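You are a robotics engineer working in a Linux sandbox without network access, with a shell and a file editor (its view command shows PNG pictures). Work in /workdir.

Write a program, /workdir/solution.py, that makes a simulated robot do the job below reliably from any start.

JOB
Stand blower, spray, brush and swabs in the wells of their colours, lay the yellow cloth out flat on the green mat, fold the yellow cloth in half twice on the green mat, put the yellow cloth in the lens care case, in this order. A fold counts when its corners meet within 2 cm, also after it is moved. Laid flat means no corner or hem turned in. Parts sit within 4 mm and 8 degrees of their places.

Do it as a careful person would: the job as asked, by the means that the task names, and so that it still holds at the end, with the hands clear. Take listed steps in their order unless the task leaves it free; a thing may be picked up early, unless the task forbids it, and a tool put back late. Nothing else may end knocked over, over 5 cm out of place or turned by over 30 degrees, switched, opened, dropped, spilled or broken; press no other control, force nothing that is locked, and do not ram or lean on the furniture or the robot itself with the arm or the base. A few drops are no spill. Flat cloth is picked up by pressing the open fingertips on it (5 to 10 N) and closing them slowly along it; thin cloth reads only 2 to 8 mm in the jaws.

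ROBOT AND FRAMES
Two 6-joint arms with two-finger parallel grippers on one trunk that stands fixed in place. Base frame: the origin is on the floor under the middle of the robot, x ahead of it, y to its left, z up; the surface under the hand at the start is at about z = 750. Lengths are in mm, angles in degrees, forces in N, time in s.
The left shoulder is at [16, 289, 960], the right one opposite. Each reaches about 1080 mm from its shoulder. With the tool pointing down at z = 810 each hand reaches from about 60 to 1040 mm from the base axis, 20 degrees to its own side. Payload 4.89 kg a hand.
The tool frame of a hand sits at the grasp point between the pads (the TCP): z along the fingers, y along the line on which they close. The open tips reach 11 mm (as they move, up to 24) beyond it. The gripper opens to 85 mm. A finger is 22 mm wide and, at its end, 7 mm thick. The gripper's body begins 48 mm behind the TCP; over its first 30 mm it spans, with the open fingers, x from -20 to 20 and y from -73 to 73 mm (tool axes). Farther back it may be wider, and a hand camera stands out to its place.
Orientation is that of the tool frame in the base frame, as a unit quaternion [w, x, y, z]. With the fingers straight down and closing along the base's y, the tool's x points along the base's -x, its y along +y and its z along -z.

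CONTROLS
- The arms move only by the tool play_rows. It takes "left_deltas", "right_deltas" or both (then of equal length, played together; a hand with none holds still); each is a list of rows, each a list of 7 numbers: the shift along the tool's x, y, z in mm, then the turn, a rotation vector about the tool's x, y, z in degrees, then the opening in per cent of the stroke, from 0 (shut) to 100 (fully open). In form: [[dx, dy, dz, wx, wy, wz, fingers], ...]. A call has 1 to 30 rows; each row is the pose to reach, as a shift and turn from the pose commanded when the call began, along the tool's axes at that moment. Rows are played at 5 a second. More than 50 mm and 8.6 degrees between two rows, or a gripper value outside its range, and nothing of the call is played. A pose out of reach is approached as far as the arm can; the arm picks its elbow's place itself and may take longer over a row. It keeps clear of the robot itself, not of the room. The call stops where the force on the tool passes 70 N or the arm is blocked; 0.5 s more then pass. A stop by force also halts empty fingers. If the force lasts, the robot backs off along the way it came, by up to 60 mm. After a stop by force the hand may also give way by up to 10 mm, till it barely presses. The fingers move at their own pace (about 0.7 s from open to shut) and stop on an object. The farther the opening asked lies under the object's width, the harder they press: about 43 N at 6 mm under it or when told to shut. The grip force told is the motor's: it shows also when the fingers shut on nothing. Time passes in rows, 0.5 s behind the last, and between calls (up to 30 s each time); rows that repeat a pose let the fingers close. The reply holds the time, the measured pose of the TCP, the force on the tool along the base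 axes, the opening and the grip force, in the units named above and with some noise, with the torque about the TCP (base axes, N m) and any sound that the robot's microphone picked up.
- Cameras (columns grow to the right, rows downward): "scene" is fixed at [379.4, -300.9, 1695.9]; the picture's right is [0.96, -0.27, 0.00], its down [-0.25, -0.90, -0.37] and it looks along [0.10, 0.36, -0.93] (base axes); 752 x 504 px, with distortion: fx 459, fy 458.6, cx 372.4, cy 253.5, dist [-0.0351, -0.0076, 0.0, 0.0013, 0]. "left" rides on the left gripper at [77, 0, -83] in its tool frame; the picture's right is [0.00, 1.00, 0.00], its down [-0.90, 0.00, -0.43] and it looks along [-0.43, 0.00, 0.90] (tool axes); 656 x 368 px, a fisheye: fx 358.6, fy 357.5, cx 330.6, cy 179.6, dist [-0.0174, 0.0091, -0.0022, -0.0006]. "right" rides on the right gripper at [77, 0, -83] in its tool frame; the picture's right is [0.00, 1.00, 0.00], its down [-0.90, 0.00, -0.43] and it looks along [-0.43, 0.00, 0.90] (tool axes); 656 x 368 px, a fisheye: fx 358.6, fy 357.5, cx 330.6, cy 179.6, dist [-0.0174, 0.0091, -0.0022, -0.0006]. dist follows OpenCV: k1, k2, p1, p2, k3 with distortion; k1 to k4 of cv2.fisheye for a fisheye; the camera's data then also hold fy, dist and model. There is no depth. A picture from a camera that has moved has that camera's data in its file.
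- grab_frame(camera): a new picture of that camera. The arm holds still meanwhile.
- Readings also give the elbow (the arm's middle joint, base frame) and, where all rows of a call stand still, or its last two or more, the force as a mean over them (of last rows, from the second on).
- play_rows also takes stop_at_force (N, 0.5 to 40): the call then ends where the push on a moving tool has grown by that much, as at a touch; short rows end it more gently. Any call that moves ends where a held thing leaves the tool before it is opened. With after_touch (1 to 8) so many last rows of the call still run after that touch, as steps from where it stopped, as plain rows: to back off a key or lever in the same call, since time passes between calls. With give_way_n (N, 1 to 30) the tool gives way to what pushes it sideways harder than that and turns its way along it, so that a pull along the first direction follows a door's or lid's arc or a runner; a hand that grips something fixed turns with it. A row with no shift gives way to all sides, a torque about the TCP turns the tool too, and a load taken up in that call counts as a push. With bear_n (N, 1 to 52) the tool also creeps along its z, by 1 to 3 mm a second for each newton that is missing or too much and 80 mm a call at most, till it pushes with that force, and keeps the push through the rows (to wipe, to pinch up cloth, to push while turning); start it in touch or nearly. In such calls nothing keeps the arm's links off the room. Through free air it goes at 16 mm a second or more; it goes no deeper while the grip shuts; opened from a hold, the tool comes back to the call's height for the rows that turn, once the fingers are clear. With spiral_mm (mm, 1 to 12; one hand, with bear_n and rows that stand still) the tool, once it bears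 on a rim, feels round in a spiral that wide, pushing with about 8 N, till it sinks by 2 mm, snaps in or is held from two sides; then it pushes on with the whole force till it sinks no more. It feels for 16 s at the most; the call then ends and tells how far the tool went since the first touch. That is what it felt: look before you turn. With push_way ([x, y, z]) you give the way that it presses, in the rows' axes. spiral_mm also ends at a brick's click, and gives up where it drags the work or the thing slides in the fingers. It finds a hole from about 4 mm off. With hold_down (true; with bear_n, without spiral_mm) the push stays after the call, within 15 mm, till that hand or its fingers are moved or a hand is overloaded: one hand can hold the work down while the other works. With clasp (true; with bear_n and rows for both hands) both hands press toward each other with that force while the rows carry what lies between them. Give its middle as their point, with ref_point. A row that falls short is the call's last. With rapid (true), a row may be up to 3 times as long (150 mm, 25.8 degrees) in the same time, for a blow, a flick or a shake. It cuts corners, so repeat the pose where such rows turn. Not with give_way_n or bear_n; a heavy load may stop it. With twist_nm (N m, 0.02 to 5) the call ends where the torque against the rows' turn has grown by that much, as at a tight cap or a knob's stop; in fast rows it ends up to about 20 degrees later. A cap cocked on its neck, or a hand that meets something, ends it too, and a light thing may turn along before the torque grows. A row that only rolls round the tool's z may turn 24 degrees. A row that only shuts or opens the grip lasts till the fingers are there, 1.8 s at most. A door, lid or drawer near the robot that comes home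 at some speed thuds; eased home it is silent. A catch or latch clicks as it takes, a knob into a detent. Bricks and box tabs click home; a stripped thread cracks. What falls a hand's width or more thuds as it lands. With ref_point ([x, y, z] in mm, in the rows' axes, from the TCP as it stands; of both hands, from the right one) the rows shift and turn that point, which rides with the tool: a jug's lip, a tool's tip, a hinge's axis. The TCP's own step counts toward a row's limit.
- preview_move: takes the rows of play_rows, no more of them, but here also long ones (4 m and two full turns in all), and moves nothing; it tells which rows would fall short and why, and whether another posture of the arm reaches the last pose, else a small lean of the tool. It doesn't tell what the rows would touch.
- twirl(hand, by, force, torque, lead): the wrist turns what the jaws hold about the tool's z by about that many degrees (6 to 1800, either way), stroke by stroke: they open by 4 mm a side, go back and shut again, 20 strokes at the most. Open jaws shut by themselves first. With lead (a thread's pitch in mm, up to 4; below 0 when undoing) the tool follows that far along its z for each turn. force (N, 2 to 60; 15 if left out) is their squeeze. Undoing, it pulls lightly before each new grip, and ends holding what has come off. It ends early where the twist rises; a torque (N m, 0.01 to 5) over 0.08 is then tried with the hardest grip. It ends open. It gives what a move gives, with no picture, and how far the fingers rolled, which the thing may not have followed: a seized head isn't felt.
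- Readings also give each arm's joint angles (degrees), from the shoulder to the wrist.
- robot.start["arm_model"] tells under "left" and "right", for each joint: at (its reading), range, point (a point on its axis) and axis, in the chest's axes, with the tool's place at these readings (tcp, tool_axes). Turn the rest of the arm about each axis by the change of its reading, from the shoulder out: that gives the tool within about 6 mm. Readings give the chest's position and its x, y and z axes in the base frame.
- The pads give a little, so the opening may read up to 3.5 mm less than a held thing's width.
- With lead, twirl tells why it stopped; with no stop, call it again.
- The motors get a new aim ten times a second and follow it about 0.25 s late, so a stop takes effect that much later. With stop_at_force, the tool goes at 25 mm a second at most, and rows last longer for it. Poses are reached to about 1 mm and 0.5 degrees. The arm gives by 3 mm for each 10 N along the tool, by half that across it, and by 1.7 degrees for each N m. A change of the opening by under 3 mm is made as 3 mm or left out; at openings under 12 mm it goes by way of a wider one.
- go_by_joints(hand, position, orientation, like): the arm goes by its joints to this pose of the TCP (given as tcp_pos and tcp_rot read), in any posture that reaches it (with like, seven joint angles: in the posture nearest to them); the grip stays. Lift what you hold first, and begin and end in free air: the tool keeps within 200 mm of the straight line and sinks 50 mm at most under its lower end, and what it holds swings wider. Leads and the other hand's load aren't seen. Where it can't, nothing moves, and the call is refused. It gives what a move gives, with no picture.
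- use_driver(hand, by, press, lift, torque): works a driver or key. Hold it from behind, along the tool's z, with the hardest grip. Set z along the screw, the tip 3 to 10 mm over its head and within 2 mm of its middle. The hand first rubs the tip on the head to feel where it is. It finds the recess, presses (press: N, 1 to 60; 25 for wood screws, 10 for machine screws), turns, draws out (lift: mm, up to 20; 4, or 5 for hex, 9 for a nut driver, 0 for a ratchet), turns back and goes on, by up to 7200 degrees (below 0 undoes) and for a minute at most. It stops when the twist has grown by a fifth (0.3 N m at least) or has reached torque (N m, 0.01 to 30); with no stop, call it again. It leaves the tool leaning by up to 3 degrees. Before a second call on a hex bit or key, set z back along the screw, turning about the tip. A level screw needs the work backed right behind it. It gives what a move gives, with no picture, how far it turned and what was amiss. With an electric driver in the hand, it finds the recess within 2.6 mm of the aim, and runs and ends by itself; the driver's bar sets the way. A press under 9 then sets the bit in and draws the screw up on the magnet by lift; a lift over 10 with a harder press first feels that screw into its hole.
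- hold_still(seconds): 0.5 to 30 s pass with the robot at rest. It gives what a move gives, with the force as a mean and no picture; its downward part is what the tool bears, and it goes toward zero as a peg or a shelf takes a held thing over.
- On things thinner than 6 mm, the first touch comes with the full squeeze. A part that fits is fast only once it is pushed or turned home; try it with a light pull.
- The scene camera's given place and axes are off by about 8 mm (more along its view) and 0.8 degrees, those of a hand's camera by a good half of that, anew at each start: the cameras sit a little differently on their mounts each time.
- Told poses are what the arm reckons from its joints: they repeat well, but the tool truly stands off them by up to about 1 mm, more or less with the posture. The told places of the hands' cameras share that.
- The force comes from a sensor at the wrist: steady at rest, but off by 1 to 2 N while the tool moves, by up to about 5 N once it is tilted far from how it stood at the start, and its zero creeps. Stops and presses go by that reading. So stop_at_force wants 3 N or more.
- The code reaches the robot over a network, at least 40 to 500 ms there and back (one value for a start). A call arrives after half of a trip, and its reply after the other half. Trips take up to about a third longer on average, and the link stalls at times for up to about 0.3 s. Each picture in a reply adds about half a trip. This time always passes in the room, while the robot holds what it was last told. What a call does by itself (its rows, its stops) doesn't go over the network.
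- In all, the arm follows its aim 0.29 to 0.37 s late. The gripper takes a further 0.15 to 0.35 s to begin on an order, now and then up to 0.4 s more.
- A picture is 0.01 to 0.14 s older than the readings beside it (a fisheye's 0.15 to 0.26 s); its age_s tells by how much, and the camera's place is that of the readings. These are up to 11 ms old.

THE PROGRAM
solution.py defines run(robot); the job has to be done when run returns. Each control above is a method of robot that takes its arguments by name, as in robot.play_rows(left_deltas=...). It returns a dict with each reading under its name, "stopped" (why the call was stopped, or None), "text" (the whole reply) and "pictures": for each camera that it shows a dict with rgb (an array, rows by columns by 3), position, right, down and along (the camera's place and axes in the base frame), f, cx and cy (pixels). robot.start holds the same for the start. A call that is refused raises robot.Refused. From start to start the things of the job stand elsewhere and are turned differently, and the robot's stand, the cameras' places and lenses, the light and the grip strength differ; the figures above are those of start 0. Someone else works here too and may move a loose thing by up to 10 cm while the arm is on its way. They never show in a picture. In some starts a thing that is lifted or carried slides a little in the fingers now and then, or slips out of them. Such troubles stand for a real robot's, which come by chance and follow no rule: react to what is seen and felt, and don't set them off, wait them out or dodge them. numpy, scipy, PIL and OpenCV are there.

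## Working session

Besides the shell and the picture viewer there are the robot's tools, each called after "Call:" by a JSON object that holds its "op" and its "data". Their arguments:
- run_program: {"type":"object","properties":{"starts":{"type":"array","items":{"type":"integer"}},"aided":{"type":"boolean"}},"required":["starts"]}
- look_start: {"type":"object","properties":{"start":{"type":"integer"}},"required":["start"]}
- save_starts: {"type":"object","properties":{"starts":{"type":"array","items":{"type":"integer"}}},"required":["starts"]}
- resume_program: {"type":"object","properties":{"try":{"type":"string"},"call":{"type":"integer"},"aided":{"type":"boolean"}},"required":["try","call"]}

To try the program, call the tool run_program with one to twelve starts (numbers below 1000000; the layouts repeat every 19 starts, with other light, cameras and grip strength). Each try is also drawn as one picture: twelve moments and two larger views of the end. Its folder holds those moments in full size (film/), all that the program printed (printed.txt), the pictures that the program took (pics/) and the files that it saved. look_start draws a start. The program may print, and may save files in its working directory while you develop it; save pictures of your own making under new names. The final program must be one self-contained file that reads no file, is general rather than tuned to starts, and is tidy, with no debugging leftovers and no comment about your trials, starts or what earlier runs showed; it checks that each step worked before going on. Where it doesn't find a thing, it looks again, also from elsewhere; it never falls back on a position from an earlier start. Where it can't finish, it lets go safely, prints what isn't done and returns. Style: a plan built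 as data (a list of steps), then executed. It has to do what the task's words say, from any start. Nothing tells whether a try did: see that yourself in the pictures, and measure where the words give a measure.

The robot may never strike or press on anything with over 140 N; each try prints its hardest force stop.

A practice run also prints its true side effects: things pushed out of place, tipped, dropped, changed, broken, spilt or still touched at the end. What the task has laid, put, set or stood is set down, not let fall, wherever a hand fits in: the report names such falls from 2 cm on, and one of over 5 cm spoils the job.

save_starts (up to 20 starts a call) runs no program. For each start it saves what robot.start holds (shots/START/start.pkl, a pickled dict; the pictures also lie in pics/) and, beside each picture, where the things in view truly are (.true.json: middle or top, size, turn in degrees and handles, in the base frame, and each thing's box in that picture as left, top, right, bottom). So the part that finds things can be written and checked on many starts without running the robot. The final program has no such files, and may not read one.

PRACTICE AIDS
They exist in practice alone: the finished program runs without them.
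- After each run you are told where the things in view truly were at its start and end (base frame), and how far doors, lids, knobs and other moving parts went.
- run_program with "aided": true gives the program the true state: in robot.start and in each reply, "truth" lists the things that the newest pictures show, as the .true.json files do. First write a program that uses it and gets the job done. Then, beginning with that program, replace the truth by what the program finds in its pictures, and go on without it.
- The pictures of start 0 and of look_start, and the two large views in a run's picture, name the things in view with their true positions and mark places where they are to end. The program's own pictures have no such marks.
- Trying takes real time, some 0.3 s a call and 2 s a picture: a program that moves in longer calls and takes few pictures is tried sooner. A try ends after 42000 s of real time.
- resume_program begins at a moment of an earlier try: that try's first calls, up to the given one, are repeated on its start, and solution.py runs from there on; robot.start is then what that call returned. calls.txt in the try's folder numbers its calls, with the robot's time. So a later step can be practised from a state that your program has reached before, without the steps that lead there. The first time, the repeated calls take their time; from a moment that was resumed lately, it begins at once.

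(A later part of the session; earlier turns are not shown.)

```bash
cd /workdir/dev/src; cat 30_motion.py; cat ../e28.py
```

```text
# ---------------------------------------------------------------- the robot

OPEN = 85.0
POINTING_DOWN = Rot.from_matrix(np.diag([-1.0, 1.0, -1.0]))
CAMERA_BACK, CAMERA_UP = 77.0, 83.0
OUTWARD = {'left': 1.0, 'right': -1.0}

# yaw: heading from the camera to the fingers, which close across it; lean: where the fingertips point.
Pose = namedtuple('Pose', 'pos yaw gap lean', defaults=[(0.0, 0.0)])


class Slipped(Exception):
    """What a hand held has left it."""


class Blocked(Exception):
    """A move ended against something."""


def rotation(pose):
    tilt = Rot.from_rotvec([pose.lean[1], -pose.lean[0], 0], degrees=True)
    return tilt * Rot.from_euler('z', pose.yaw, degrees=True) * POINTING_DOWN


def pose_at(pos, turn, like):
    """A place and a rotation as a pose, with the gap of another and the yaw that is nearest to its own."""
    axis = turn.apply([0, 0, 1])
    lean = axis[:2] / max(norm(axis[:2]), 1e-9) * np.degrees(np.arccos(np.clip(-axis[2], -1, 1)))
    yaw = -np.degrees((rotation(Pose(None, 0.0, 0.0, lean)).inv() * turn).as_rotvec()[2])
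    return Pose(pos, wrap(yaw, like.yaw), like.gap, lean)


def between(a, b, share):
    return Pose(*(np.asarray(p, float) + (np.asarray(q, float) - p) * share for p, q in zip(a, b)))


def tip_reach(gap):
    """How far the fingertips stand out beyond the grasp point."""
    return 24 - 13 * (gap / OPEN) ** 2.5


def other(hand):
    return HANDS[1 - HANDS.index(hand)]


class Rig:
    """The two arms and three cameras, moved by poses in the base frame."""

    def __init__(self, robot):
        self.robot = robot
        self.readings = dict(robot.start)
        self.mounts = {}
        chest = np.array(robot.start['chest position'])
        self.shoulder = {hand: chest + robot.start['arm_model'][hand]['point'][0] for hand in HANDS}
        self.aim = {hand: Pose(None, 0.0, min(self.width(hand), OPEN)) for hand in HANDS}
        for hand in HANDS:
            self.sync(hand)

    def pos(self, hand):
        return np.array(self.readings[hand + '_tcp_pos'], float)

    def force(self, hand):
        return np.array(self.readings[hand + '_contact_force'], float)

    def width(self, hand):
        return self.readings[hand + '_width']

    def sync(self, hand, pressing=0.0):
        """Takes the measured pose as the commanded one; a pressing arm has given way."""
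        w, x, y, z = self.readings[hand + '_tcp_rot']
        turn = Rot.from_quat([x, y, z, w])
        self.aim[hand] = pose_at(self.pos(hand) + turn.apply([0, 0, 0.3 * pressing]), turn, self.aim[hand])

    def bearing(self, hand, xy):
        """The heading of the arm when its hand is over a place."""
        way = np.asarray(xy)[:2] - self.shoulder[hand][:2]
        return heading(way) + OUTWARD[hand] * np.degrees(np.arcsin(min(133 / norm(way), 1)))

    def reaches(self, hand, pose, margin=12.0):
        axis = rotation(pose).apply([0, 0, 1])
        wrist = np.asarray(pose.pos) - 242 * axis
        bearing = self.bearing(hand, wrist)
        normal = at(unit(bearing + 90), 0)
        link = np.cross(axis, normal)
        knuckle = wrist - 100 * link / norm(link) - self.shoulder[hand]
        span = norm(knuckle - normal * (knuckle @ normal))
        return 150 < span < 817 - margin and abs(pose.yaw - bearing) < 165

    def yaws(self, hand, xy, yaw, period=180.0):
        """The equivalent yaws that the wrist can take over a place, the nearest to its present one first."""
        choices = wrap(yaw, 0, period) + period * np.arange(-4, 5)
        return sorted(choices[np.abs(choices - self.bearing(hand, xy)) < 160], key=lambda y: abs(y - self.aim[hand].yaw))

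    def move(self, paths, step=45.0, hold=0, **options):
        """Moves hands together through equally many poses each; True if a touch that was asked for ended it."""
        rows = {hand: [self.aim[hand]] for hand in paths}
        for leg in zip(*paths.values()):
            starts = [rows[hand][-1] for hand in paths]
            count = max(max(norm(np.asarray(b.pos) - a.pos) / step,
                            (abs(b.yaw - a.yaw) + norm(np.asarray(b.lean) - a.lean)) / 8.0, 1)
                        for a, b in zip(starts, leg))
            count = int(np.ceil(count))
            for hand, a, b in zip(paths, starts, leg):
                rows[hand] += [between(a, b, k / count) for k in range(1, count + 1)]
        rows = {hand: poses[1:] + poses[-1:] * hold for hand, poses in rows.items()}
        for _ in range(12):
            left = len(next(iter(rows.values())))
            if not left:
                return False
            size = int(np.ceil(left / np.ceil(left / 30)))
            played = self.play({hand: poses[:size] for hand, poses in rows.items()}, options)
            if played is None:
                return True
            rows = {hand: poses[played:] for hand, poses in rows.items()}
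        raise Blocked('the move does not come to its end')

    def deltas(self, rows):
        """Poses for each hand as the robot takes them."""
        deltas = {}
        for hand, poses in rows.items():
            start, back = self.aim[hand].pos, rotation(self.aim[hand]).inv()
            deltas[hand + '_deltas'] = [
                [*back.apply(pose.pos - start).tolist(), *(back * rotation(pose)).as_rotvec(degrees=True).tolist(),
                 float(np.clip(pose.gap / OPEN * 100, 0, 100))] for pose in poses]
        return deltas

    def play(self, rows, options):
        """Plays one call and tells how many of its rows are done; None after a touch that was asked for."""
        reply = self.robot.play_rows(**self.deltas(rows), **options)
        self.readings.update(reply)
        stopped = reply['stopped']
        for hand, poses in rows.items():
            self.aim[hand] = poses[-1]
            if stopped or 'bear_n' in options or norm(self.pos(hand) - poses[-1].pos) > 8:
                self.sync(hand, 0.0 if stopped else options.get('bear_n', 0.0))
        note('move', stopped, options, *[(hand, self.pos(hand), self.force(hand), self.width(hand)) for hand in rows])
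        if not stopped:
            return len(poses)
        if 'left the tool' in stopped:
            pressing = 'bear_n' in options and 'spiral_mm' not in options
            if pressing or all(self.pinches(hand) for hand in rows):    # only a fold of cloth has settled in the jaws
                return int(re.search(r'row (\d+)', stopped)[1]) - 1
            raise Slipped(stopped)
        if 'stop_at_force' in options or 'spiral_mm' in options:
            return None
        raise Blocked(stopped)

    def pinches(self, hand):
        """Whether jaws that are told to shut have something thin between them."""
        return self.aim[hand].gap < 7 and self.width(hand) > 0.3

    def go(self, hand, *poses, **options):
        return self.move({hand: poses}, **options)

    def changed(self, hand, rise=0.0, **parts):
        """The hand's commanded pose with some parts changed."""
        pose = self.aim[hand]._replace(**parts)
        return pose._replace(pos=pose.pos + np.array([0, 0, rise]))

    def over(self, hand, pose, height):
        """Up to a height, across at that height and down to a pose."""
        now = self.aim[hand]
        top = max(height, pose.pos[2])
        return [now._replace(pos=at(now.pos, max(now.pos[2], height))), pose._replace(pos=at(pose.pos, top)), pose]

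    def settle(self, *hands):
        self.move({hand: [self.aim[hand]] for hand in hands}, hold=1)

    def picture(self, camera):
        return self.robot.grab_frame(camera=camera)['pictures'][camera]

    def view(self, camera):
        """A new picture; a hand that takes one is at rest in free air, so its pose is read anew."""
        if camera in HANDS:
            self.sync(camera)
        return View(self.picture(camera), self.mounts.get(camera), self.width(camera) if camera in HANDS else OPEN)


def camera_over(xy, height, yaw, back=0.0):
    """The pose that has the hand's camera at a height, `back` short of a place."""
    return Pose(at(np.asarray(xy) + unit(yaw) * (CAMERA_BACK - back), height - CAMERA_UP), yaw, OPEN)
B = lambda stroke, contact, lean, order='both': dict(kind='B', stroke=stroke, contact=contact, lean=lean, order=order)
A = dict(kind='A', lean=25)
F = dict(kind='F', lean=25, contact=-4)
TABLE = {
 171: [B(12, 4, 25), B(15, 4, 25)], 172: [B(12, 4, 25), A], 173: [B(12, 4, 25), F], 175: [B(15, 4, 25), A],
 176: [B(15, 5, 25), F], 178: [B(9, 3, 25), B(14, 4, 25)], 179: [B(9, 3, 32), B(14, 4, 32)], 181: [B(12, 4, 32), F],
 183: [B(12, 4, 25, 'right'), A], 184: [B(15, 4, 32), B(10, 3, 25)], 186: [B(12, 3, 25, 'right'), B(15, 4, 25)], 188: [B(18, 6, 25), B(12, 4, 25)],
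}
class Late(BaseException): pass
_play = Rig.play
def _timed(s, rows, options):
    if time.time() - T0 > 3700: raise Late
    return _play(s, rows, options)
Rig.play = _timed
def lens(oc): return np.sort(norm(oc - np.roll(oc, -1, 0))).round() if oc is not None else np.zeros(4)
def hem_seen(view, near, across):
    plan = Plan(view, near, 50, MAT_Z + 1.5, 0.5)
    offsets = plan.xy[yellow_patch(plan)] - near
    aside = cross(across, offsets)
    found = [(offsets[np.abs(aside - t) < 1] @ across).min(initial=25) for t in (-26, -23, -20, 20, 23, 26)]
    note('HEM', np.array(found))
    return near + across * max(np.median(found[:3]), np.median(found[3:]))
def bare_lower_hem(rig, hem, across, stroke):
    touch_down(rig, {'right': Pose(at(hem + across * 43, CLEAR_Z), heading(across) - 90, 54.0)}, 7)
    pressed = rig.aim['right']
    rig.go('right', *[pressed._replace(pos=pressed.pos + at(across * stroke * k / 4, 0), gap=pressed.gap - stroke * k / 2) for k in (1, 2)], hold=2, bear_n=7)
    spy(rig, 'right'); spy(rig, 'left'); ct('rucked')
    rig.go('right', rig.changed('right', 30), step=15)
def look_at_hem(rig, grip, hem, across):
    rig.go('right', backed(standing(grip, grip.pos, MAT_Z), 55), hold=2)
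    return hem_seen(rig.view('right'), hem, across)
def tent(rig, across, rise):
    low = rig.aim['left']
    rig.go('left', standing(low, tip_of(low)[:2] - across * (112 - np.sqrt(112 ** 2 - rise ** 2)), MAT_Z + rise), step=10, hold=1)
def take(b, v):
    rig = b.rig; more = 11 * unit(v['lean'])[0]
    fold, hem = crease_ends(b.cloth); across = unit(heading(fold - hem)); note('ENDS', fold, hem, v)
    grips_at = lambda hem, contact: facing(fold - across * (5 + more), hem + across * (contact + more), 40., v['lean'])
    grips = grips_at(hem, 6); still_there(b, grips)
    if v['kind'] == 'B':
        bare_lower_hem(rig, hem, across, v['stroke'])
        hem = look_at_hem(rig, grips['right'], hem, across); ct('bared')
        grips = grips_at(hem, v['contact'])
        if v['order'] == 'both':
            touch_down(rig, grips, 7); spy(rig, 'right'); ct('pressed'); ok = shut_on_cloth(rig, HANDS, 7)
        else:
            touch_down(rig, {'right': grips['right']}, 7); spy(rig, 'right'); ct('pressed'); ok = shut_on_cloth(rig, ['right'], 7); spy(rig, 'right'); ct('right pinched')
            touch_down(rig, {'left': grips['left']}, 7); ok = shut_on_cloth(rig, ['left'], 7) and ok
    elif v['kind'] == 'A':
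        touch_down(rig, grips, 7); ok = shut_on_cloth(rig, ['left'], 7); tent(rig, across, 60); spy(rig, 'right'); ct('tent')
        rig.go('right', rig.aim['right'], hold=3, bear_n=7); ok = shut_on_cloth(rig, ['right'], 7) and ok
    else:
        touch_down(rig, {'left': grips['left']}, 7); ok = shut_on_cloth(rig, ['left'], 7); tent(rig, across, 60)
        hem = look_at_hem(rig, grips['right'], hem, across); ct('tent')
        touch_down(rig, {'right': grips_at(hem, v['contact'])['right']}, 7); spy(rig, 'right'); ct('pressed'); ok = shut_on_cloth(rig, ['right'], 7) and ok
    rig.settle(*HANDS); spy(rig, 'left'); spy(rig, 'right'); sides = lens(ct('hem pinched')); note('SIDES', ok, sides, [rig.width(h) for h in HANDS])
    return ok and sides[3] - sides[2] < 16 and sides[3] < 226
def taut(rig, leans):
    fold, hem = (tip_of(rig.aim[hand]) for hand in HANDS); across = unit(heading(fold - hem))
    def holding(span):
        return {hand: with_tips_at(rig.changed(hand, lean=across * lean), at(fold[:2] - across * back, MAT_Z + 70))
                for hand, lean, back in (('left', leans[0], 0), ('right', leans[1], span))}
    rig.move(together(holding(norm(fold - hem))), step=15, hold=1); spy(rig, 'right'); ct('lifted')
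    rig.move(together(holding(norm(fold - hem) + 36)), step=2, stop_at_force=3)
    span = norm(tip_of(rig.aim['left']) - tip_of(rig.aim['right'])) - 2
    rig.move(together(holding(span)))
    note('TAUT2', norm(fold - hem), span, [rig.width(h) for h in HANDS]); spy(rig, 'left'); spy(rig, 'right'); ct('taut')
def iron(b, strip):
    rig = b.rig; along = unit(strip.angle + 90); half = strip.size[1] / 2
    grips = facing(strip.middle + along * (half - 33), strip.middle - along * (half - 33), 64., 20)
    touch_down(rig, grips, 7); stroke = CLOTH_SIDE / 2 - half + 10
    rig.move({h: [rig.changed(h, pos=rig.aim[h].pos + at(along * OUTWARD[h] * stroke, 0))] for h in HANDS}, step=3, hold=1, bear_n=7)
    rig.move({h: [rig.changed(h, 45)] for h in HANDS}, step=20)
def fold2(b, variants):
    rig = b.rig
    for k, v in enumerate(variants):
        good = take(b, v)
        if good or k == len(variants) - 1 and all(rig.pinches(h) for h in HANDS): break
        if v['kind'] != 'B': rig.go('left', standing(rig.aim['left'], tip_of(rig.aim['left'])[:2] + unit(b.cloth.angle) * 17, MAT_Z + 14), step=10)
        release(rig, HANDS, 40); see_cloth(b, b.cloth.middle); note('GAPS put back', gaps(ct('back')), b.cloth.size)
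        iron(b, b.cloth); see_cloth(b, b.cloth.middle); note('GAPS ironed', gaps(ct('ironed')), b.cloth.size)
        if not is_strip(b.cloth): raise Spoiled
    else: raise Spoiled
    taut(rig, (-v['lean'], v['lean']) if v['kind'] == 'B' else (-23, 2) if v['kind'] == 'F' else (-23, 12))
    middle = b.on_mat(-25, HOME_Y)
    packet = drape(b, 0, middle, 17, V['roll'])
    b.own_corners = [middle - turned([CLOTH_SIDE / 4] * 2, b.mat.angle)]
    note('GAPS fold2', gaps(ct('fold2')), packet.size, packet.area / packet.size.prod()); peer(b)
    if not is_packet(packet): raise Spoiled
def run(robot):
    global FLAT_ROUNDS
    b = Bench(Spy(robot)); variants = TABLE[START]; V.update(tol1=[20, 22], tol2=35, roll=25, flip=3, peer=True); FLAT_ROUNDS = 8
    try:
        survey(b); make_room(b)
        for cycle in range(2):
            try:
                try: lay_flat(b)
                except Trouble as e:
                    note('NOT FLAT', e)
                    if not is_flat(see_cloth(b, b.cloth.middle), 14): continue
                save_state(b, f'flat{cycle}'); fold_once(b); save_state(b, f'strip{cycle}')
                fold2(b, variants); save_state(b, f'packet{cycle}')
                pack(b); note('PACKED'); save_state(b, f'tray{cycle}'); break
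            except (Spoiled, Slipped, Blocked, Trouble, robot.Refused) as e:
                note('SETBACK', repr(e), traceback.format_exc()[-300:])
                if time.time() - T0 > 2400: break
                if not isinstance(e, Spoiled): give_up_hold(b)
    except Late: note('LATE')
    except BaseException: note(traceback.format_exc()); print('exception')
```

```bash
cd /workdir/dev/src; sed -n 1,330p 40_items.py
```

```text
# ---------------------------------------------------------------- the work place

CLEAR_Z = 905.0     # a hand's grasp point at this height passes over everything on the table
ITEM_TRIES = 8


class Bench:
    """The robot and what is known of the things before it."""

    def __init__(self, robot):
        self.rig = Rig(robot)
        self.mat = None
        self.case = None
        self.case_home = None
        self.loose = {}     # item name -> where it stands on the table
        self.stood = []     # the items in their wells
        self.heap = np.zeros((0, 2))
        self.cloth = None
        self.ridge = 0      # which hem of the cloth was held last: 1 the far one, -1 the near one
        self.own_corners = []   # where the corners of the folded cloth lie
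        self.busy = None    # the hand that carries something

    def on_mat(self, x, y):
        return self.mat.middle + turned([x, y], self.mat.angle)

    def idle_gap(self, hand):
        return self.rig.aim[hand].gap if hand == self.busy else OPEN

    def rest_pose(self, hand):
        return Pose(np.array([340.0, OUTWARD[hand] * 520, 1030.0]), 0.0, self.idle_gap(hand))

    def park(self, *hands):
        rig = self.rig
        away = [hand for hand in hands if norm(rig.aim[hand].pos - self.rest_pose(hand).pos) > 10]
        if away:
            rig.move({hand: rig.over(hand, self.rest_pose(hand), CLEAR_Z) for hand in away})

    def within_reach(self, hand, pose):
        """A pose, drawn toward the shoulder as far as needed."""
        for _ in range(40):
            if self.rig.reaches(hand, pose):
                break
            pose = pose._replace(pos=pose.pos + at(unit(heading(self.rig.shoulder[hand] - pose.pos)), 0) * 10)
        return pose

    def look(self, hand, pose):
        pose = pose._replace(gap=self.idle_gap(hand))
        self.rig.go(hand, *self.rig.over(hand, pose, CLEAR_Z), hold=2)
        return self.rig.view(hand)

    def look_at(self, hand, xy, height, yaw=0.0):
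        """A view with a place in the middle of the part of the picture that the fingers leave free."""
        return self.look(hand, self.within_reach(hand, camera_over(xy, height, yaw, 0.3 * (height - TABLE_Z))))

    def overview(self):
        """Views of the whole work place, from the scene camera and from both hands."""
        rig = self.rig
        self.park(*HANDS)
        views = [rig.view('scene')]
        for hand in HANDS:
            views.append(self.look_at(hand, self.on_mat(0, OUTWARD[hand] * 280), 1150))
        return views


def survey(bench):
    """Finds the mat, measures how the cameras sit, then finds the case, the items and the cloth."""
    rig = bench.rig
    start_views = [View(picture) for picture in rig.robot.start['pictures'].values()]
    bench.park(*HANDS)
    shots = [('scene', rig.picture('scene'))]
    ahead = np.array([600.0, 0.0])
    mat = find_mat([View(shots[0][1])], ahead, 500) or find_mat(start_views, ahead, 500)
    for hand in HANDS:
        if mat is None:
            mat = find_mat([bench.look_at(hand, ahead + [0, OUTWARD[hand] * 100], 1250)], ahead, 500)
            bench.park(hand)
    if mat is None:
        raise Trouble('the green mat is not in sight')
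    bench.mat = mat
    for yaw, height, back in ((80, 1010, 90), (0, 1100, 130), (-80, 1050, 110)):
        rig.move({hand: [camera_over(bench.on_mat(-40, OUTWARD[hand] * 240), height, OUTWARD[hand] * yaw, back)]
                  for hand in HANDS}, hold=2)
        shots += [(hand, rig.picture(hand)) for hand in HANDS]
    rig.mounts, misses = fit_mounts(shots, mat.middle)
    note('mounts', rig.mounts, len(misses), np.median(misses))
    views = [View(picture, rig.mounts[name]) for name, picture in shots]
    bench.mat = find_mat(views, mat.middle, 300) or mat
    bench.case = find_case(views[:1] + views[1::2], bench.on_mat(0, 250), 300)
    if bench.case is None:
        locate_case(bench, 'left')
    take_stock(bench, views[:1] + views[2::2], bench.on_mat(0, -280), 300)


def take_stock(bench, views, near, half):
    """Notes where the loose items and the cloth are."""
    for item in ITEMS:
        if item not in bench.stood:
            place = find_item(views, item, near, half, exclude=lambda xy: in_case(bench, xy))
            if place is not None:
                bench.loose[item.name] = place
    plan = Plan(views[0], near, half, TABLE_Z + 15, 10.0)
    bench.heap = plan.xy[largest_patch(is_colour(plan.rgb, 'yellow'))]


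def in_case(bench, xy):
    return box_distance(xy, bench.case.middle, CASE_SIZE, bench.case.angle) < 8


def locate_case(bench, hand, view=None):
    """Finds the case again: in a given view, then from above, then from everywhere."""
    near = bench.case.middle if bench.case else bench.on_mat(0, 250)
    case = view and find_case([view], near, 130)
    case = case or find_case([bench.look_at(hand, near, 1100)], near, 200)
    case = case or find_case(bench.overview(), bench.on_mat(0, 200), 450)
    if not case:
        raise Trouble('the lens care case is not in sight')
    bench.case = case
    return case


# ---------------------------------------------------------------- standing the items

def obstacles(bench, but=None):
    """Places, radii and top heights of what stands about."""
    things = [(bench.loose[i.name], i.width / 2, TABLE_Z + item_height(i))
              for i in ITEMS if i.name in bench.loose and i is not but]
    things += [(on_case(bench.case, i.well), i.width / 2, CASE_FLOOR_Z + item_height(i)) for i in bench.stood]
    return things


def hand_clearance(bench, xy, yaw, but=None):
    """The room between a low hand (fingers, knuckles and camera) and the things that stand about."""
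    room = [min(box_distance(place, xy, (34, 136), yaw), box_distance(place, xy - unit(yaw) * 70, (50, 40), yaw) + 25) - radius
            for place, radius, _ in obstacles(bench, but)]
    return min(room, default=100.0)


def grasp_yaw(bench, hand, item, place, liked):
    def merit(yaw):
        tips = place + np.outer([-1, 1], unit(yaw + 90)) * (item.width / 2 + 16)
        cloth = min(norm(bench.heap[:, None] - tips).min(initial=30.0), 30)
        return min(hand_clearance(bench, place, yaw, item), 25) + 0.4 * cloth - 0.02 * abs(yaw - liked)
    return max(bench.rig.bearing(hand, place) + np.arange(-140, 141, 10), key=merit)


def carry_path(bench, item, start, goal):
    """Poses that take an item from one pose to another, as low as the things on the way allow."""
    count = int(max(norm(goal.pos[:2] - start.pos[:2]) / 15, 1)) + 1
    poses = [between(start, goal, share) for share in np.linspace(0, 1, count + 1)]
    xy = np.array([pose.pos[:2] for pose in poses])
    foot = np.full(len(xy), MAT_Z + 12)
    foot[box_distance(xy, bench.case.middle, CASE_SIZE, bench.case.angle) < 45] = CASE_TOP_Z + 14
    if len(bench.heap):
        foot[norm(xy[:, None] - bench.heap).min(axis=1) < item.width / 2 + 12] = TABLE_Z + 70
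    for place, radius, top in obstacles(bench, item):
        for k, pose in enumerate(poses):
            if norm(xy[k] - place) < radius + item.width / 2 + 8 or \
                    box_distance(place, xy[k], (30, item.width + 24), pose.yaw) < radius + 4:
                foot[k] = max(foot[k], top + 10)
            elif box_distance(place, xy[k], (40, 140), pose.yaw) < radius + 6:
                foot[k] = max(foot[k], top - item.grip_height - 5)
    foot = ndimage.maximum_filter1d(foot, 3)
    foot = np.max(foot - 15 * np.abs(np.arange(len(xy))[:, None] - np.arange(len(xy))), axis=1)
    lifted = [pose._replace(pos=at(pose.pos, z + item.grip_height)) for pose, z in zip(poses, foot)]
    bends = [k for k in range(len(xy)) if k in (0, len(xy) - 1) or abs(foot[k - 1] - 2 * foot[k] + foot[k + 1]) > 1]
    return [lifted[k] for k in bends] + [goal]


def holds(rig, hand, item):
    return -4.5 < rig.width(hand) - item.width < 7


def backed(pose, length):
    """A pose drawn back along its fingers."""
    return pose._replace(pos=pose.pos - rotation(pose).apply([0, 0, length]))


def seize(bench, hand, item, grip):
    """Goes on to a grip and shuts the fingers on an item; False if they meet something or miss it."""
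    rig = bench.rig
    if not rig.go(hand, grip, step=5, stop_at_force=5):
        rig.go(hand, grip._replace(gap=item.width + 6), grip._replace(gap=item.width - 7), hold=1)
        if holds(rig, hand, item):
            bench.loose.pop(item.name, None)
            bench.busy = hand
            return True
    rig.go(hand, rig.changed(hand, gap=grip.gap), backed(grip, 70))
    return False


def let_go(bench, hand, item):
    """Opens the fingers round an item and draws them clear of it."""
    rig, bench.busy = bench.rig, None
    loose = rig.changed(hand, gap=min(item.width + 24, 60))
    rig.go(hand, loose, hold=2)
    rig.go(hand, backed(loose, item_height(item) - item.grip_height + 35), step=15)


def put_down(bench, hand, item):
    """Lowers the held item till it touches, and lets go."""
    bench.rig.go(hand, bench.rig.changed(hand, -45), step=4, stop_at_force=4)
    let_go(bench, hand, item)


def set_down(bench, hand, item):
    """Stands the held item on a free place of the mat; it may hang lower in the fingers than it was taken."""
    rig, place = bench.rig, free_spot(bench, item)
    above = rig.changed(hand, pos=at(place, MAT_Z + item.grip_height + 10))
    rig.go(hand, *[pose._replace(pos=pose.pos + 25 * UP) for pose in carry_path(bench, item, rig.aim[hand], above)], step=30)
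    put_down(bench, hand, item)
    bench.loose[item.name] = place


def room_at(bench, item, xy):
    """How far a place is from the other things."""
    return min(*[norm(xy - place) - radius for place, radius, _ in obstacles(bench, item)],
               box_distance(xy, bench.case.middle, CASE_SIZE, bench.case.angle) + 20,
               norm(bench.heap - xy).min(initial=200.0) + 20)


def mat_places(bench):
    return [bench.on_mat(x - 10, y - 20) for x, y in grid((80, 20), (100, 20))]


def free_spot(bench, item):
    """A place on the mat, clear of other things, that both hands reach."""
    places = [xy for xy in mat_places(bench) if all(bench.rig.reaches(h, Pose(at(xy, CLEAR_Z), 0.0, OPEN), 25) for h in HANDS)]
    return max(places, key=lambda xy: min(room_at(bench, item, xy), 95) - 0.05 * norm(xy - bench.on_mat(-40, -60)))


def nearest_hand(bench, xy):
    return min(HANDS, key=lambda hand: norm(xy - bench.rig.shoulder[hand][:2]))


def tug_cloth_off(bench, hand, item):
    """Draws the cloth a little away from an item that it touches."""
    rig, place = bench.rig, bench.loose[item.name]
    view = bench.look(hand, camera_over(place, 1030, rig.yaws(hand, place, heading(bench.heap.mean(axis=0) - place), 360)[0], 12))
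    plan = Plan(view, place, 150, TABLE_Z + 25, 2.0)
    yellow = ndimage.binary_opening(is_colour(plan.rgb, 'yellow'), np.ones((3, 3)))
    note('cloth gap', norm(plan.xy[yellow] - place).min(initial=99.0) - item.width / 2)
    if norm(plan.xy[yellow] - place).min(initial=99.0) > item.width / 2 + 8:
        return
    inner = plan.xy[ndimage.binary_erosion(yellow, iterations=7)]
    for xy in sorted(inner, key=lambda xy: abs(norm(xy - place) - 55))[:400:10]:
        end = xy + unit(heading(bench.heap.mean(axis=0) - place)) * 45
        for yaw in rig.yaws(hand, xy, heading(place - xy), 45):
            if all(hand_clearance(bench, p, yaw) > 12 and rig.reaches(hand, Pose(at(p, CLEAR_Z), yaw, 0.0)) for p in (xy, end)):
                if pinch(rig, {hand: Pose(at(xy, CLEAR_Z), yaw, 40.0)}):
                    rig.go(hand, rig.changed(hand, pos=at(end, rig.aim[hand].pos[2] + 10)), step=8)
                    release(rig, [hand], 44)
                return


def pick_item(bench, hand, item, liked_yaw):
    """Takes an upright item from the table; False if it is not standing where it was last seen, or is missed."""
    rig = bench.rig
    gap = item.width + 24
    if norm(bench.heap - bench.loose[item.name]).min(initial=99.0) < item.width / 2 + 25:
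        tug_cloth_off(bench, hand, item)
    place, height = bench.loose[item.name], CLEAR_Z
    for _ in range(5):
        yaw = grasp_yaw(bench, hand, item, place, liked_yaw) if height == CLEAR_Z else rig.aim[hand].yaw
        pose = Pose(at(place, height), yaw, gap)
        if not rig.reaches(hand, pose):
            return False
        rig.go(hand, *(rig.over(hand, pose, CLEAR_Z) if height == CLEAR_Z else [pose]), hold=2)
        view = rig.view(hand)
        seen = find_item([view], item, place, 130, exclude=lambda xy: in_case(bench, xy))
        if seen is None or norm(seen - place) < 15 and not stands_at(view, item, at(seen, TABLE_Z), bench.case, 15):
            del bench.loose[item.name]
            return False
        shift, place = norm(seen - place), seen
        bench.loose[item.name] = place
        if height < CLEAR_Z and shift < 4:
            rig.go(hand, pose._replace(pos=at(place, height)))
            return seize(bench, hand, item, rig.changed(hand, pos=at(place, TABLE_Z + item.grip_height)))
        height = CLEAR_Z if shift > 15 else TABLE_Z + item_height(item) + tip_reach(gap) + 8
    return False


def well_poses(bench, hand, item):
    """Where the hand holds an item to look at its well, and where the item then stands in it."""
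    well = on_case(bench.case, item.well)
    for yaw in (*bench.rig.yaws(hand, well, bench.case.angle + 180, 360), *bench.rig.yaws(hand, well, bench.case.angle, 360)):
        across = unit(bench.case.angle + 90)
        looking = Pose(at(well - 45 * across, CASE_TOP_Z + 18 + item.grip_height), yaw, item.width - 7)
        seated = looking._replace(pos=at(well, CASE_FLOOR_Z + item.grip_height))
        if all(bench.rig.reaches(hand, p._replace(pos=at(p.pos, CLEAR_Z + 20))) for p in (looking, seated)):
            return looking, seated
    return None


def lower_into(rig, hand, mouth):
    """Lowers an item from 9 mm over its well, feeling round the rim if it catches; True once it is in."""
    def depth():
        return mouth.pos[2] - 9 - rig.pos(hand)[2]

    rig.go(hand, mouth._replace(pos=at(mouth.pos, rig.aim[hand].pos[2])), mouth, step=15, hold=1)
    rig.go(hand, mouth._replace(pos=mouth.pos - [0, 0, 38]), step=3, stop_at_force=5)
    caught = depth()
    note('depth', caught)
    if caught > 11:
        return True
    rig.go(hand, rig.aim[hand], hold=2, bear_n=9, spiral_mm=5)
    note('spiral', depth(), rig.pos(hand) - mouth.pos)
    return depth() > min(caught + 9, 11)


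def put_in_well(bench, hand, item, allowance):
    """Stands the held item in its well; False if it had to be put down elsewhere."""
    rig = bench.rig
    empty = [i for i in ITEMS if i not in bench.stood]
    for _ in range(3):
        poses = well_poses(bench, hand, item)
        if poses is None:
            break
        looking, seated = poses
        rig.go(hand, *carry_path(bench, item, rig.aim[hand], looking), step=35, hold=2)
        view = rig.view(hand)
        slide = slid_by(view, item, rig.pos(hand) - item.grip_height * UP, bench.case, allowance)
        if slide is None:
            break
        case = find_well(view, bench.case, item, empty)
        if case is None:
            rig.go(hand, rig.changed(hand, 170), hold=2)
            locate_case(bench, hand, rig.view(hand))
            continue
```

```bash
cd /workdir/dev/src; sed -n 330,620p 40_items.py
```

```text
            continue
        bench.case = case
        height = WELL_TOP_Z + 9 + item.grip_height + max(slide - 2, 0)
        if lower_into(rig, hand, seated._replace(pos=at(on_case(case, item.well), height))):
            let_go(bench, hand, item)
            return True
        rig.go(hand, rig.changed(hand, 30), step=15)
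        break
    set_down(bench, hand, item)
    return False


def stands_in_well(bench, hand, item):
    """Looks at a well from its side, and from another side if that shows something amiss."""
    rig = bench.rig
    for side in (-1, 1):
        well = on_case(bench.case, item.well)
        pose = camera_over(well + unit(bench.case.angle + 90) * side * 120, 1010,
                           rig.yaws(hand, well, bench.case.angle)[0], 50)
        view = bench.look(hand, bench.within_reach(hand, pose))
        case = locate_case(bench, hand, view)
        if stands_at(view, item, at(on_case(case, item.well), CASE_FLOOR_Z), case, 6.5):
            return True
    return False


def stand_item(bench, item):
    rig = bench.rig
    for attempt in range(ITEM_TRIES):
        try:
            if item.name not in bench.loose and not set_upright(bench, item):
                continue
            above = Pose(at(bench.loose[item.name], CLEAR_Z), 0.0, OPEN)
            takers = [hand for hand in HANDS[::-1] if rig.reaches(hand, above, 20)]
            if not takers:
                raise Trouble(f'the {item.name} is out of reach')
            hand = next((h for h in takers if well_poses(bench, h, item)), takers[0])
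            bench.park(other(hand))
            poses = well_poses(bench, hand, item)
            if (pick_item(bench, hand, item, poses[0].yaw if poses else rig.aim[hand].yaw)
                    and put_in_well(bench, hand, item, 0.06 * min(attempt, 4)) and stands_in_well(bench, hand, item)):
                bench.stood.append(item)
                return
        except (Slipped, Blocked) as mishap:
            note('MISHAP', mishap)
            bench.loose.pop(item.name, None)
            clear_hands(bench)
    raise Trouble(f'the {item.name} does not stand in its well')


def check_items(bench):
    """Stands again what no longer stands properly in its well."""
    bench.park('right')
    row = on_case(bench.case, (0, -60))
    view = bench.look('left', bench.within_reach('left', camera_over(row, 1080, bench.rig.yaws('left', row, bench.case.angle)[0], 80)))
    case = locate_case(bench, 'left', view)
    for item in list(bench.stood):
        if not stands_at(view, item, at(on_case(case, item.well), CASE_FLOOR_Z), case, 6.5):
            bench.park('right')
            if not stands_in_well(bench, 'left', item):
                bench.stood.remove(item)
                stand_item(bench, item)


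def clear_hands(bench):
    """After a mishap: opens the hands where they are and draws them back, up and apart."""
    rig, bench.busy = bench.rig, None
    for hand in HANDS:
        rig.sync(hand)
        for move in (lambda: rig.changed(hand, gap=min(rig.width(hand) + 30, OPEN)), lambda: backed(rig.aim[hand], 40),
                     lambda: rig.changed(hand, pos=rig.aim[hand].pos + [0, OUTWARD[hand] * 25, 60])):
            with contextlib.suppress(Slipped, Blocked):
                rig.go(hand, move(), step=20, hold=1)


# ---------------------------------------------------------------- fallen items

def sight_item(bench, item, near=None):
    """How an item lies or stands, from two close views of each patch of its colour in turn."""
    if near is None:
        views = bench.overview()
        bench.case = find_case(views, bench.case.middle, 130) or bench.case
        places = paint_places(views, item, bench.case, bench.mat.middle)
    for place in [near] if near is not None else places[:5]:
        hand = nearest_hand(bench, place)
        if bench.rig.reaches(hand, Pose(at(place, CLEAR_Z), 0.0, OPEN)):
            bench.park(other(hand))
            sight = fit_item([bench.look_at(hand, place + [0, side], 1000) for side in (-75, 75)], item, place, bench.case)
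            if sight:
                return sight
    return None if near is None else sight_item(bench, item)


def grip_on(bench, item, sight, yaw, lean):
    """The pose that has the fingertips round an item's body, leaning toward its foot and clear of the ground."""
    pose = Pose(None, yaw, item.width + 20, -unit(heading(sight.axis)) * lean)
    way = rotation(pose).apply([0, 0, 1])
    tips = sight.foot + sight.axis * (item.grip_height - 23) + way * 13 * norm(np.cross(way, sight.axis))
    lowest = (CASE_FLOOR_Z + 2 if in_case(bench, tips[:2]) else MAT_Z) + 2 + 11 * unit(lean)[1]
    return pose._replace(pos=tips - way * (max(lowest - tips[2], 0) / -way[2] + 23))


def erecting(bench, hand, item, sight):
    """The grip on a lying item, the pose in which it then stands on the same spot, and the room for both; or None."""
    xy, way, tilt = (sight.foot + 30 * sight.axis)[:2], heading(sight.axis), tilt_of(sight.axis)
    for yaw in bench.rig.yaws(hand, xy, way, 360):
        grip = grip_on(bench, item, sight, yaw, min(tilt - 35, 55))
        stand = grip._replace(lean=grip.lean + unit(way) * tilt)
        foot = (rotation(stand) * rotation(grip).inv()).apply(sight.foot - grip.pos)
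        stand = stand._replace(pos=at(xy, MAT_Z + 12) - foot, gap=item.width - 7)
        if all(bench.rig.reaches(hand, pose._replace(pos=at(pose.pos, z)), 25) for pose in (grip, stand) for z in (780, CLEAR_Z)):
            swept = xy + np.outer(np.linspace(-150, 120, 10), unit(way))
            beyond = box_distance(swept, bench.on_mat(-100, 0), MAT_SIZE + [200, 60], bench.mat.angle).max()
            return grip, stand, min(*(room_at(bench, item, p) - 75 for p in swept), -beyond)
    return None


def finger_rooms(bench, grip):
    """How far the ways of the left and the right finger of an upright hand are from the case's walls and wells."""
    rims = [np.linspace(a, b, 100) for a, b in CASE_WALLS] + [item.well + item.well_radius * CIRCLE for item in ITEMS]
    reach = grip.gap / 2 + 10
    return [box_distance(on_case(bench.case, np.concatenate(rims)), grip.pos[:2] + unit(grip.yaw + side) * reach / 2,
                         (22, reach), grip.yaw).min() for side in (90, -90)]


def roll_aside(bench, hand, item, sight, way):
    """Rolls a lying item along a heading, in two strokes of the fingertips; tells the place."""
    rig, body = bench.rig, sight.foot + 35 * sight.axis
    top = standing(Pose(None, rig.yaws(hand, body, way)[0], 14.0), body[:2] + unit(way) * 2, body[2] + item.width / 2)
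    for length in (18, 34):
        rig.go(hand, *rig.over(hand, backed(top, 12), rig.aim[hand].pos[2]))
        rig.go(hand, backed(top, -8), step=3, stop_at_force=3)
        rig.go(hand, rig.changed(hand, pos=rig.aim[hand].pos + at(unit(way) * length, 0)), step=4, hold=1, bear_n=3)
        rig.go(hand, rig.changed(hand, 40), step=20)
    return body[:2] + unit(way) * 25


def fetch(bench, item, sight):
    """Lays a lying item where there is room to stand it up, or rolls it to where it can be taken; tells the place."""
    rig, way = bench.rig, heading(sight.axis)
    options = []
    for hand, xy, goal in itertools.product(HANDS, mat_places(bench)[::3], range(-135, 136, 45)):
        plan = erecting(bench, hand, item, Sight(at(xy - 30 * unit(goal), MAT_Z + item.width / 2), at(unit(goal), 0)))
        for yaw in rig.yaws(hand, sight.foot, way) if plan else []:
            grip = grip_on(bench, item, sight, yaw, 0)
            laid = Pose(at(xy, grip.pos[2] + 8), yaw + wrap(goal - way), item.width - 7)
            if all(rig.reaches(hand, pose._replace(pos=at(pose.pos, CLEAR_Z))) for pose in (grip, laid)):
                options.append((min(plan[2], 25) + min(hand_clearance(bench, grip.pos[:2], yaw, item), 10)
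                                - 0.03 * abs(laid.yaw - yaw) - 0.02 * norm(laid.pos - grip.pos), hand, grip, laid))
    if not options:
        raise Trouble(f'the {item.name} lies out of reach')
    _, hand, grip, laid = max(options, key=lambda option: option[0])
    bench.park(other(hand))
    rig.go(hand, *rig.over(hand, backed(grip, 45), CLEAR_Z))
    left, right = finger_rooms(bench, grip)
    note('rooms', left, right)
    if min(left, right) < 1 or not seize(bench, hand, item, grip):
        return roll_aside(bench, hand, item, sight, grip.yaw + (90 if left > right else -90))
    way_there = np.linspace(grip.pos[:2], laid.pos[:2], 12)
    crowded = any(norm(way_there - place).min() < radius + 85 for place, radius, _ in obstacles(bench, item))
    rig.go(hand, *rig.over(hand, laid, CLEAR_Z if crowded else grip.pos[2] + 42), step=25)
    rig.go(hand, rig.changed(hand, -45), step=3, stop_at_force=4)
    let_go(bench, hand, item)
    return laid.pos[:2]


def set_upright(bench, item):
    """Finds an item that is lost, has fallen or sits askew, and stands it on the mat; False if that fails."""
    rig, near = bench.rig, None
    for fetched in range(4):
        sight = sight_item(bench, item, near)
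        if sight is None:
            return False
        xy, tilt = sight.foot[:2], tilt_of(sight.axis)
        note('SIGHT', sight, tilt)
        if tilt < 12 and not in_case(bench, xy):
            bench.loose[item.name] = xy
            return True
        if tilt < 50:
            hand = nearest_hand(bench, xy)
            bench.park(other(hand))
            grip = grip_on(bench, item, sight, grasp_yaw(bench, hand, item, xy, rig.yaws(hand, xy, bench.case.angle)[0]), tilt)
            rig.go(hand, *rig.over(hand, backed(grip, 65), CLEAR_Z))
            if not seize(bench, hand, item, grip):
                return False
            rig.go(hand, backed(rig.aim[hand], 30), backed(rig.aim[hand], 40)._replace(lean=(0.0, 0.0)), step=10)
            set_down(bench, hand, item)
            return True
        plans = [(hand, *plan) for hand in HANDS if (plan := erecting(bench, hand, item, sight))]
        hand, grip, stand, room = max(plans, key=lambda plan: plan[3], default=(None, None, None, -np.inf))
        if room > -25 * min(fetched, 2) and not in_case(bench, xy):
            bench.park(other(hand))
            rig.go(hand, *rig.over(hand, backed(grip, 45), CLEAR_Z))
            if not seize(bench, hand, item, grip):
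                return False
            rig.go(hand, rig.changed(hand, 22), stand._replace(pos=stand.pos + 8 * UP), stand, step=15)
            put_down(bench, hand, item)
            bench.loose[item.name] = (sight.foot + 30 * sight.axis)[:2]
            return True
        near = fetch(bench, item, sight)
    return False


# ---------------------------------------------------------------- making room on the mat

WORK_SIZE = MAT_SIZE + [40, -10]


def free_table(views, case, near):
    """A map of how far each place is from anything that lies on the table, the case apart."""
    plans = [Plan(view, near, 420, TABLE_Z, 3.0) for view in views]
    bare = np.any([(is_colour(p.rgb, 'wood') | is_colour(p.rgb, 'green')) & p.seen for p in plans], axis=0)
    bare |= box_distance(plans[0].xy, case.middle, CASE_SIZE, case.angle) < 18
    return plans[0], ndimage.distance_transform_edt(~ndimage.binary_opening(~bare, np.ones((4, 4)))) * 3.0


def slide_case(bench, goal):
    """Takes the case by a wall of its tray and slides it to a place."""
    rig, hand = bench.rig, 'left'
    bench.park(other(hand))
    for attempt in range(5):
        case = locate_case(bench, hand)
        miss, turn = norm(goal.middle - case.middle), wrap(goal.angle - case.angle)
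        if miss < 12 + 4 * attempt and abs(turn) < 6 + 3 * attempt:
            return
        grips = []
        for local, along in (((0, -136), 0), ((-98.5, -45), 90), ((98.5, -45), 90)):
            xy = on_case(case, local)
            for yaw in rig.yaws(hand, xy, case.angle + along):
                pose = Pose(at(xy, CASE_TOP_Z + 6), yaw, 24.0)
                end = Pose(at(on_case(goal, local), CASE_TOP_Z + 10), yaw + turn, 0.0)
                if all(rig.reaches(hand, p._replace(pos=at(p.pos, CLEAR_Z))) for p in (pose, end)):
                    crowding = max(24 - norm(bench.cloth.outline - xy).min(), 0) if bench.cloth else 0
                    grips.append((min(hand_clearance(bench, xy, yaw), 50) - 0.3 * xy[1] - 0.05 * abs(yaw) - 10 * crowding, pose, end))
        if not grips or attempt == 4:
            break
        _, pose, end = max(grips, key=lambda grip: grip[0])
        with contextlib.suppress(Slipped, Blocked):
            rig.go(hand, *rig.over(hand, backed(pose, 26), CLEAR_Z))
            if not rig.go(hand, pose, step=5, stop_at_force=6):
                rig.go(hand, pose._replace(gap=0.0), hold=1)
                if rig.width(hand) > 0.4:
                    rig.go(hand, rig.changed(hand, 4), hold=2)
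                    rig.go(hand, between(rig.aim[hand], end, 0.03), between(rig.aim[hand], end, 0.97), end, step=8)
                    rig.go(hand, rig.changed(hand, -4), step=2)
        rig.go(hand, rig.changed(hand, gap=24.0))
        rig.go(hand, rig.changed(hand, 40))
    raise Trouble('the case could not be slid')


def make_room(bench):
    """Slides the case off the part of the mat that the cloth needs."""
    bench.park('right')
    view = bench.look_at('left', bench.case.middle + [30, 60], 1150)
    case = locate_case(bench, 'left', view)
    rim = np.concatenate([on_case(case, np.linspace(a, b, 25)) for a, b in CASE_WALLS[:4]])

    wells = on_case(case, [item.well for item in ITEMS])

    def overlap(shift):
        """How far the case is in the way of the cloth, or its items in the way of a hand's camera."""
        return max(0, *(-box_distance(points + shift, bench.mat.middle, WORK_SIZE + [0, 2 * more], bench.mat.angle).min()
                        for points, more in ((rim, 0), (wells, 78))))

    if overlap(np.zeros(2)) < 15:
        return
    views = [view, bench.look_at('left', case.middle + [60, 140], 1120, -70), bench.rig.view('scene')]
    plan, room = free_table(views, case, case.middle + [0, 60])
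    front = turned(rim - bench.mat.middle, -bench.mat.angle)[:, 0].min() + MAT_SIZE[0] / 2
    over_table = rim[turned(rim - bench.mat.middle, -bench.mat.angle)[:, 0] > 50 - MAT_SIZE[0] / 2]

    def cost(shift):
        tight = max(15 - min(plan.read(room, over_table + shift * [1, share]).min() for share in (0.5, 1)), 0)
        return norm(shift) + 6 * overlap(shift) + 30 * tight + 30 * max(min(front, 0) - front - shift[0], 0)

    shift = min(grid((60, 10), (110, 5)) + [-20, 110], key=cost)
    note('shift', shift, cost(shift))
    bench.case_home = bench.case_home or case
    slide_case(bench, Spot(case.middle + shift, case.angle))


def case_back(bench):
    if bench.case_home is not None:
        slide_case(bench, bench.case_home)
        bench.case_home = None
```

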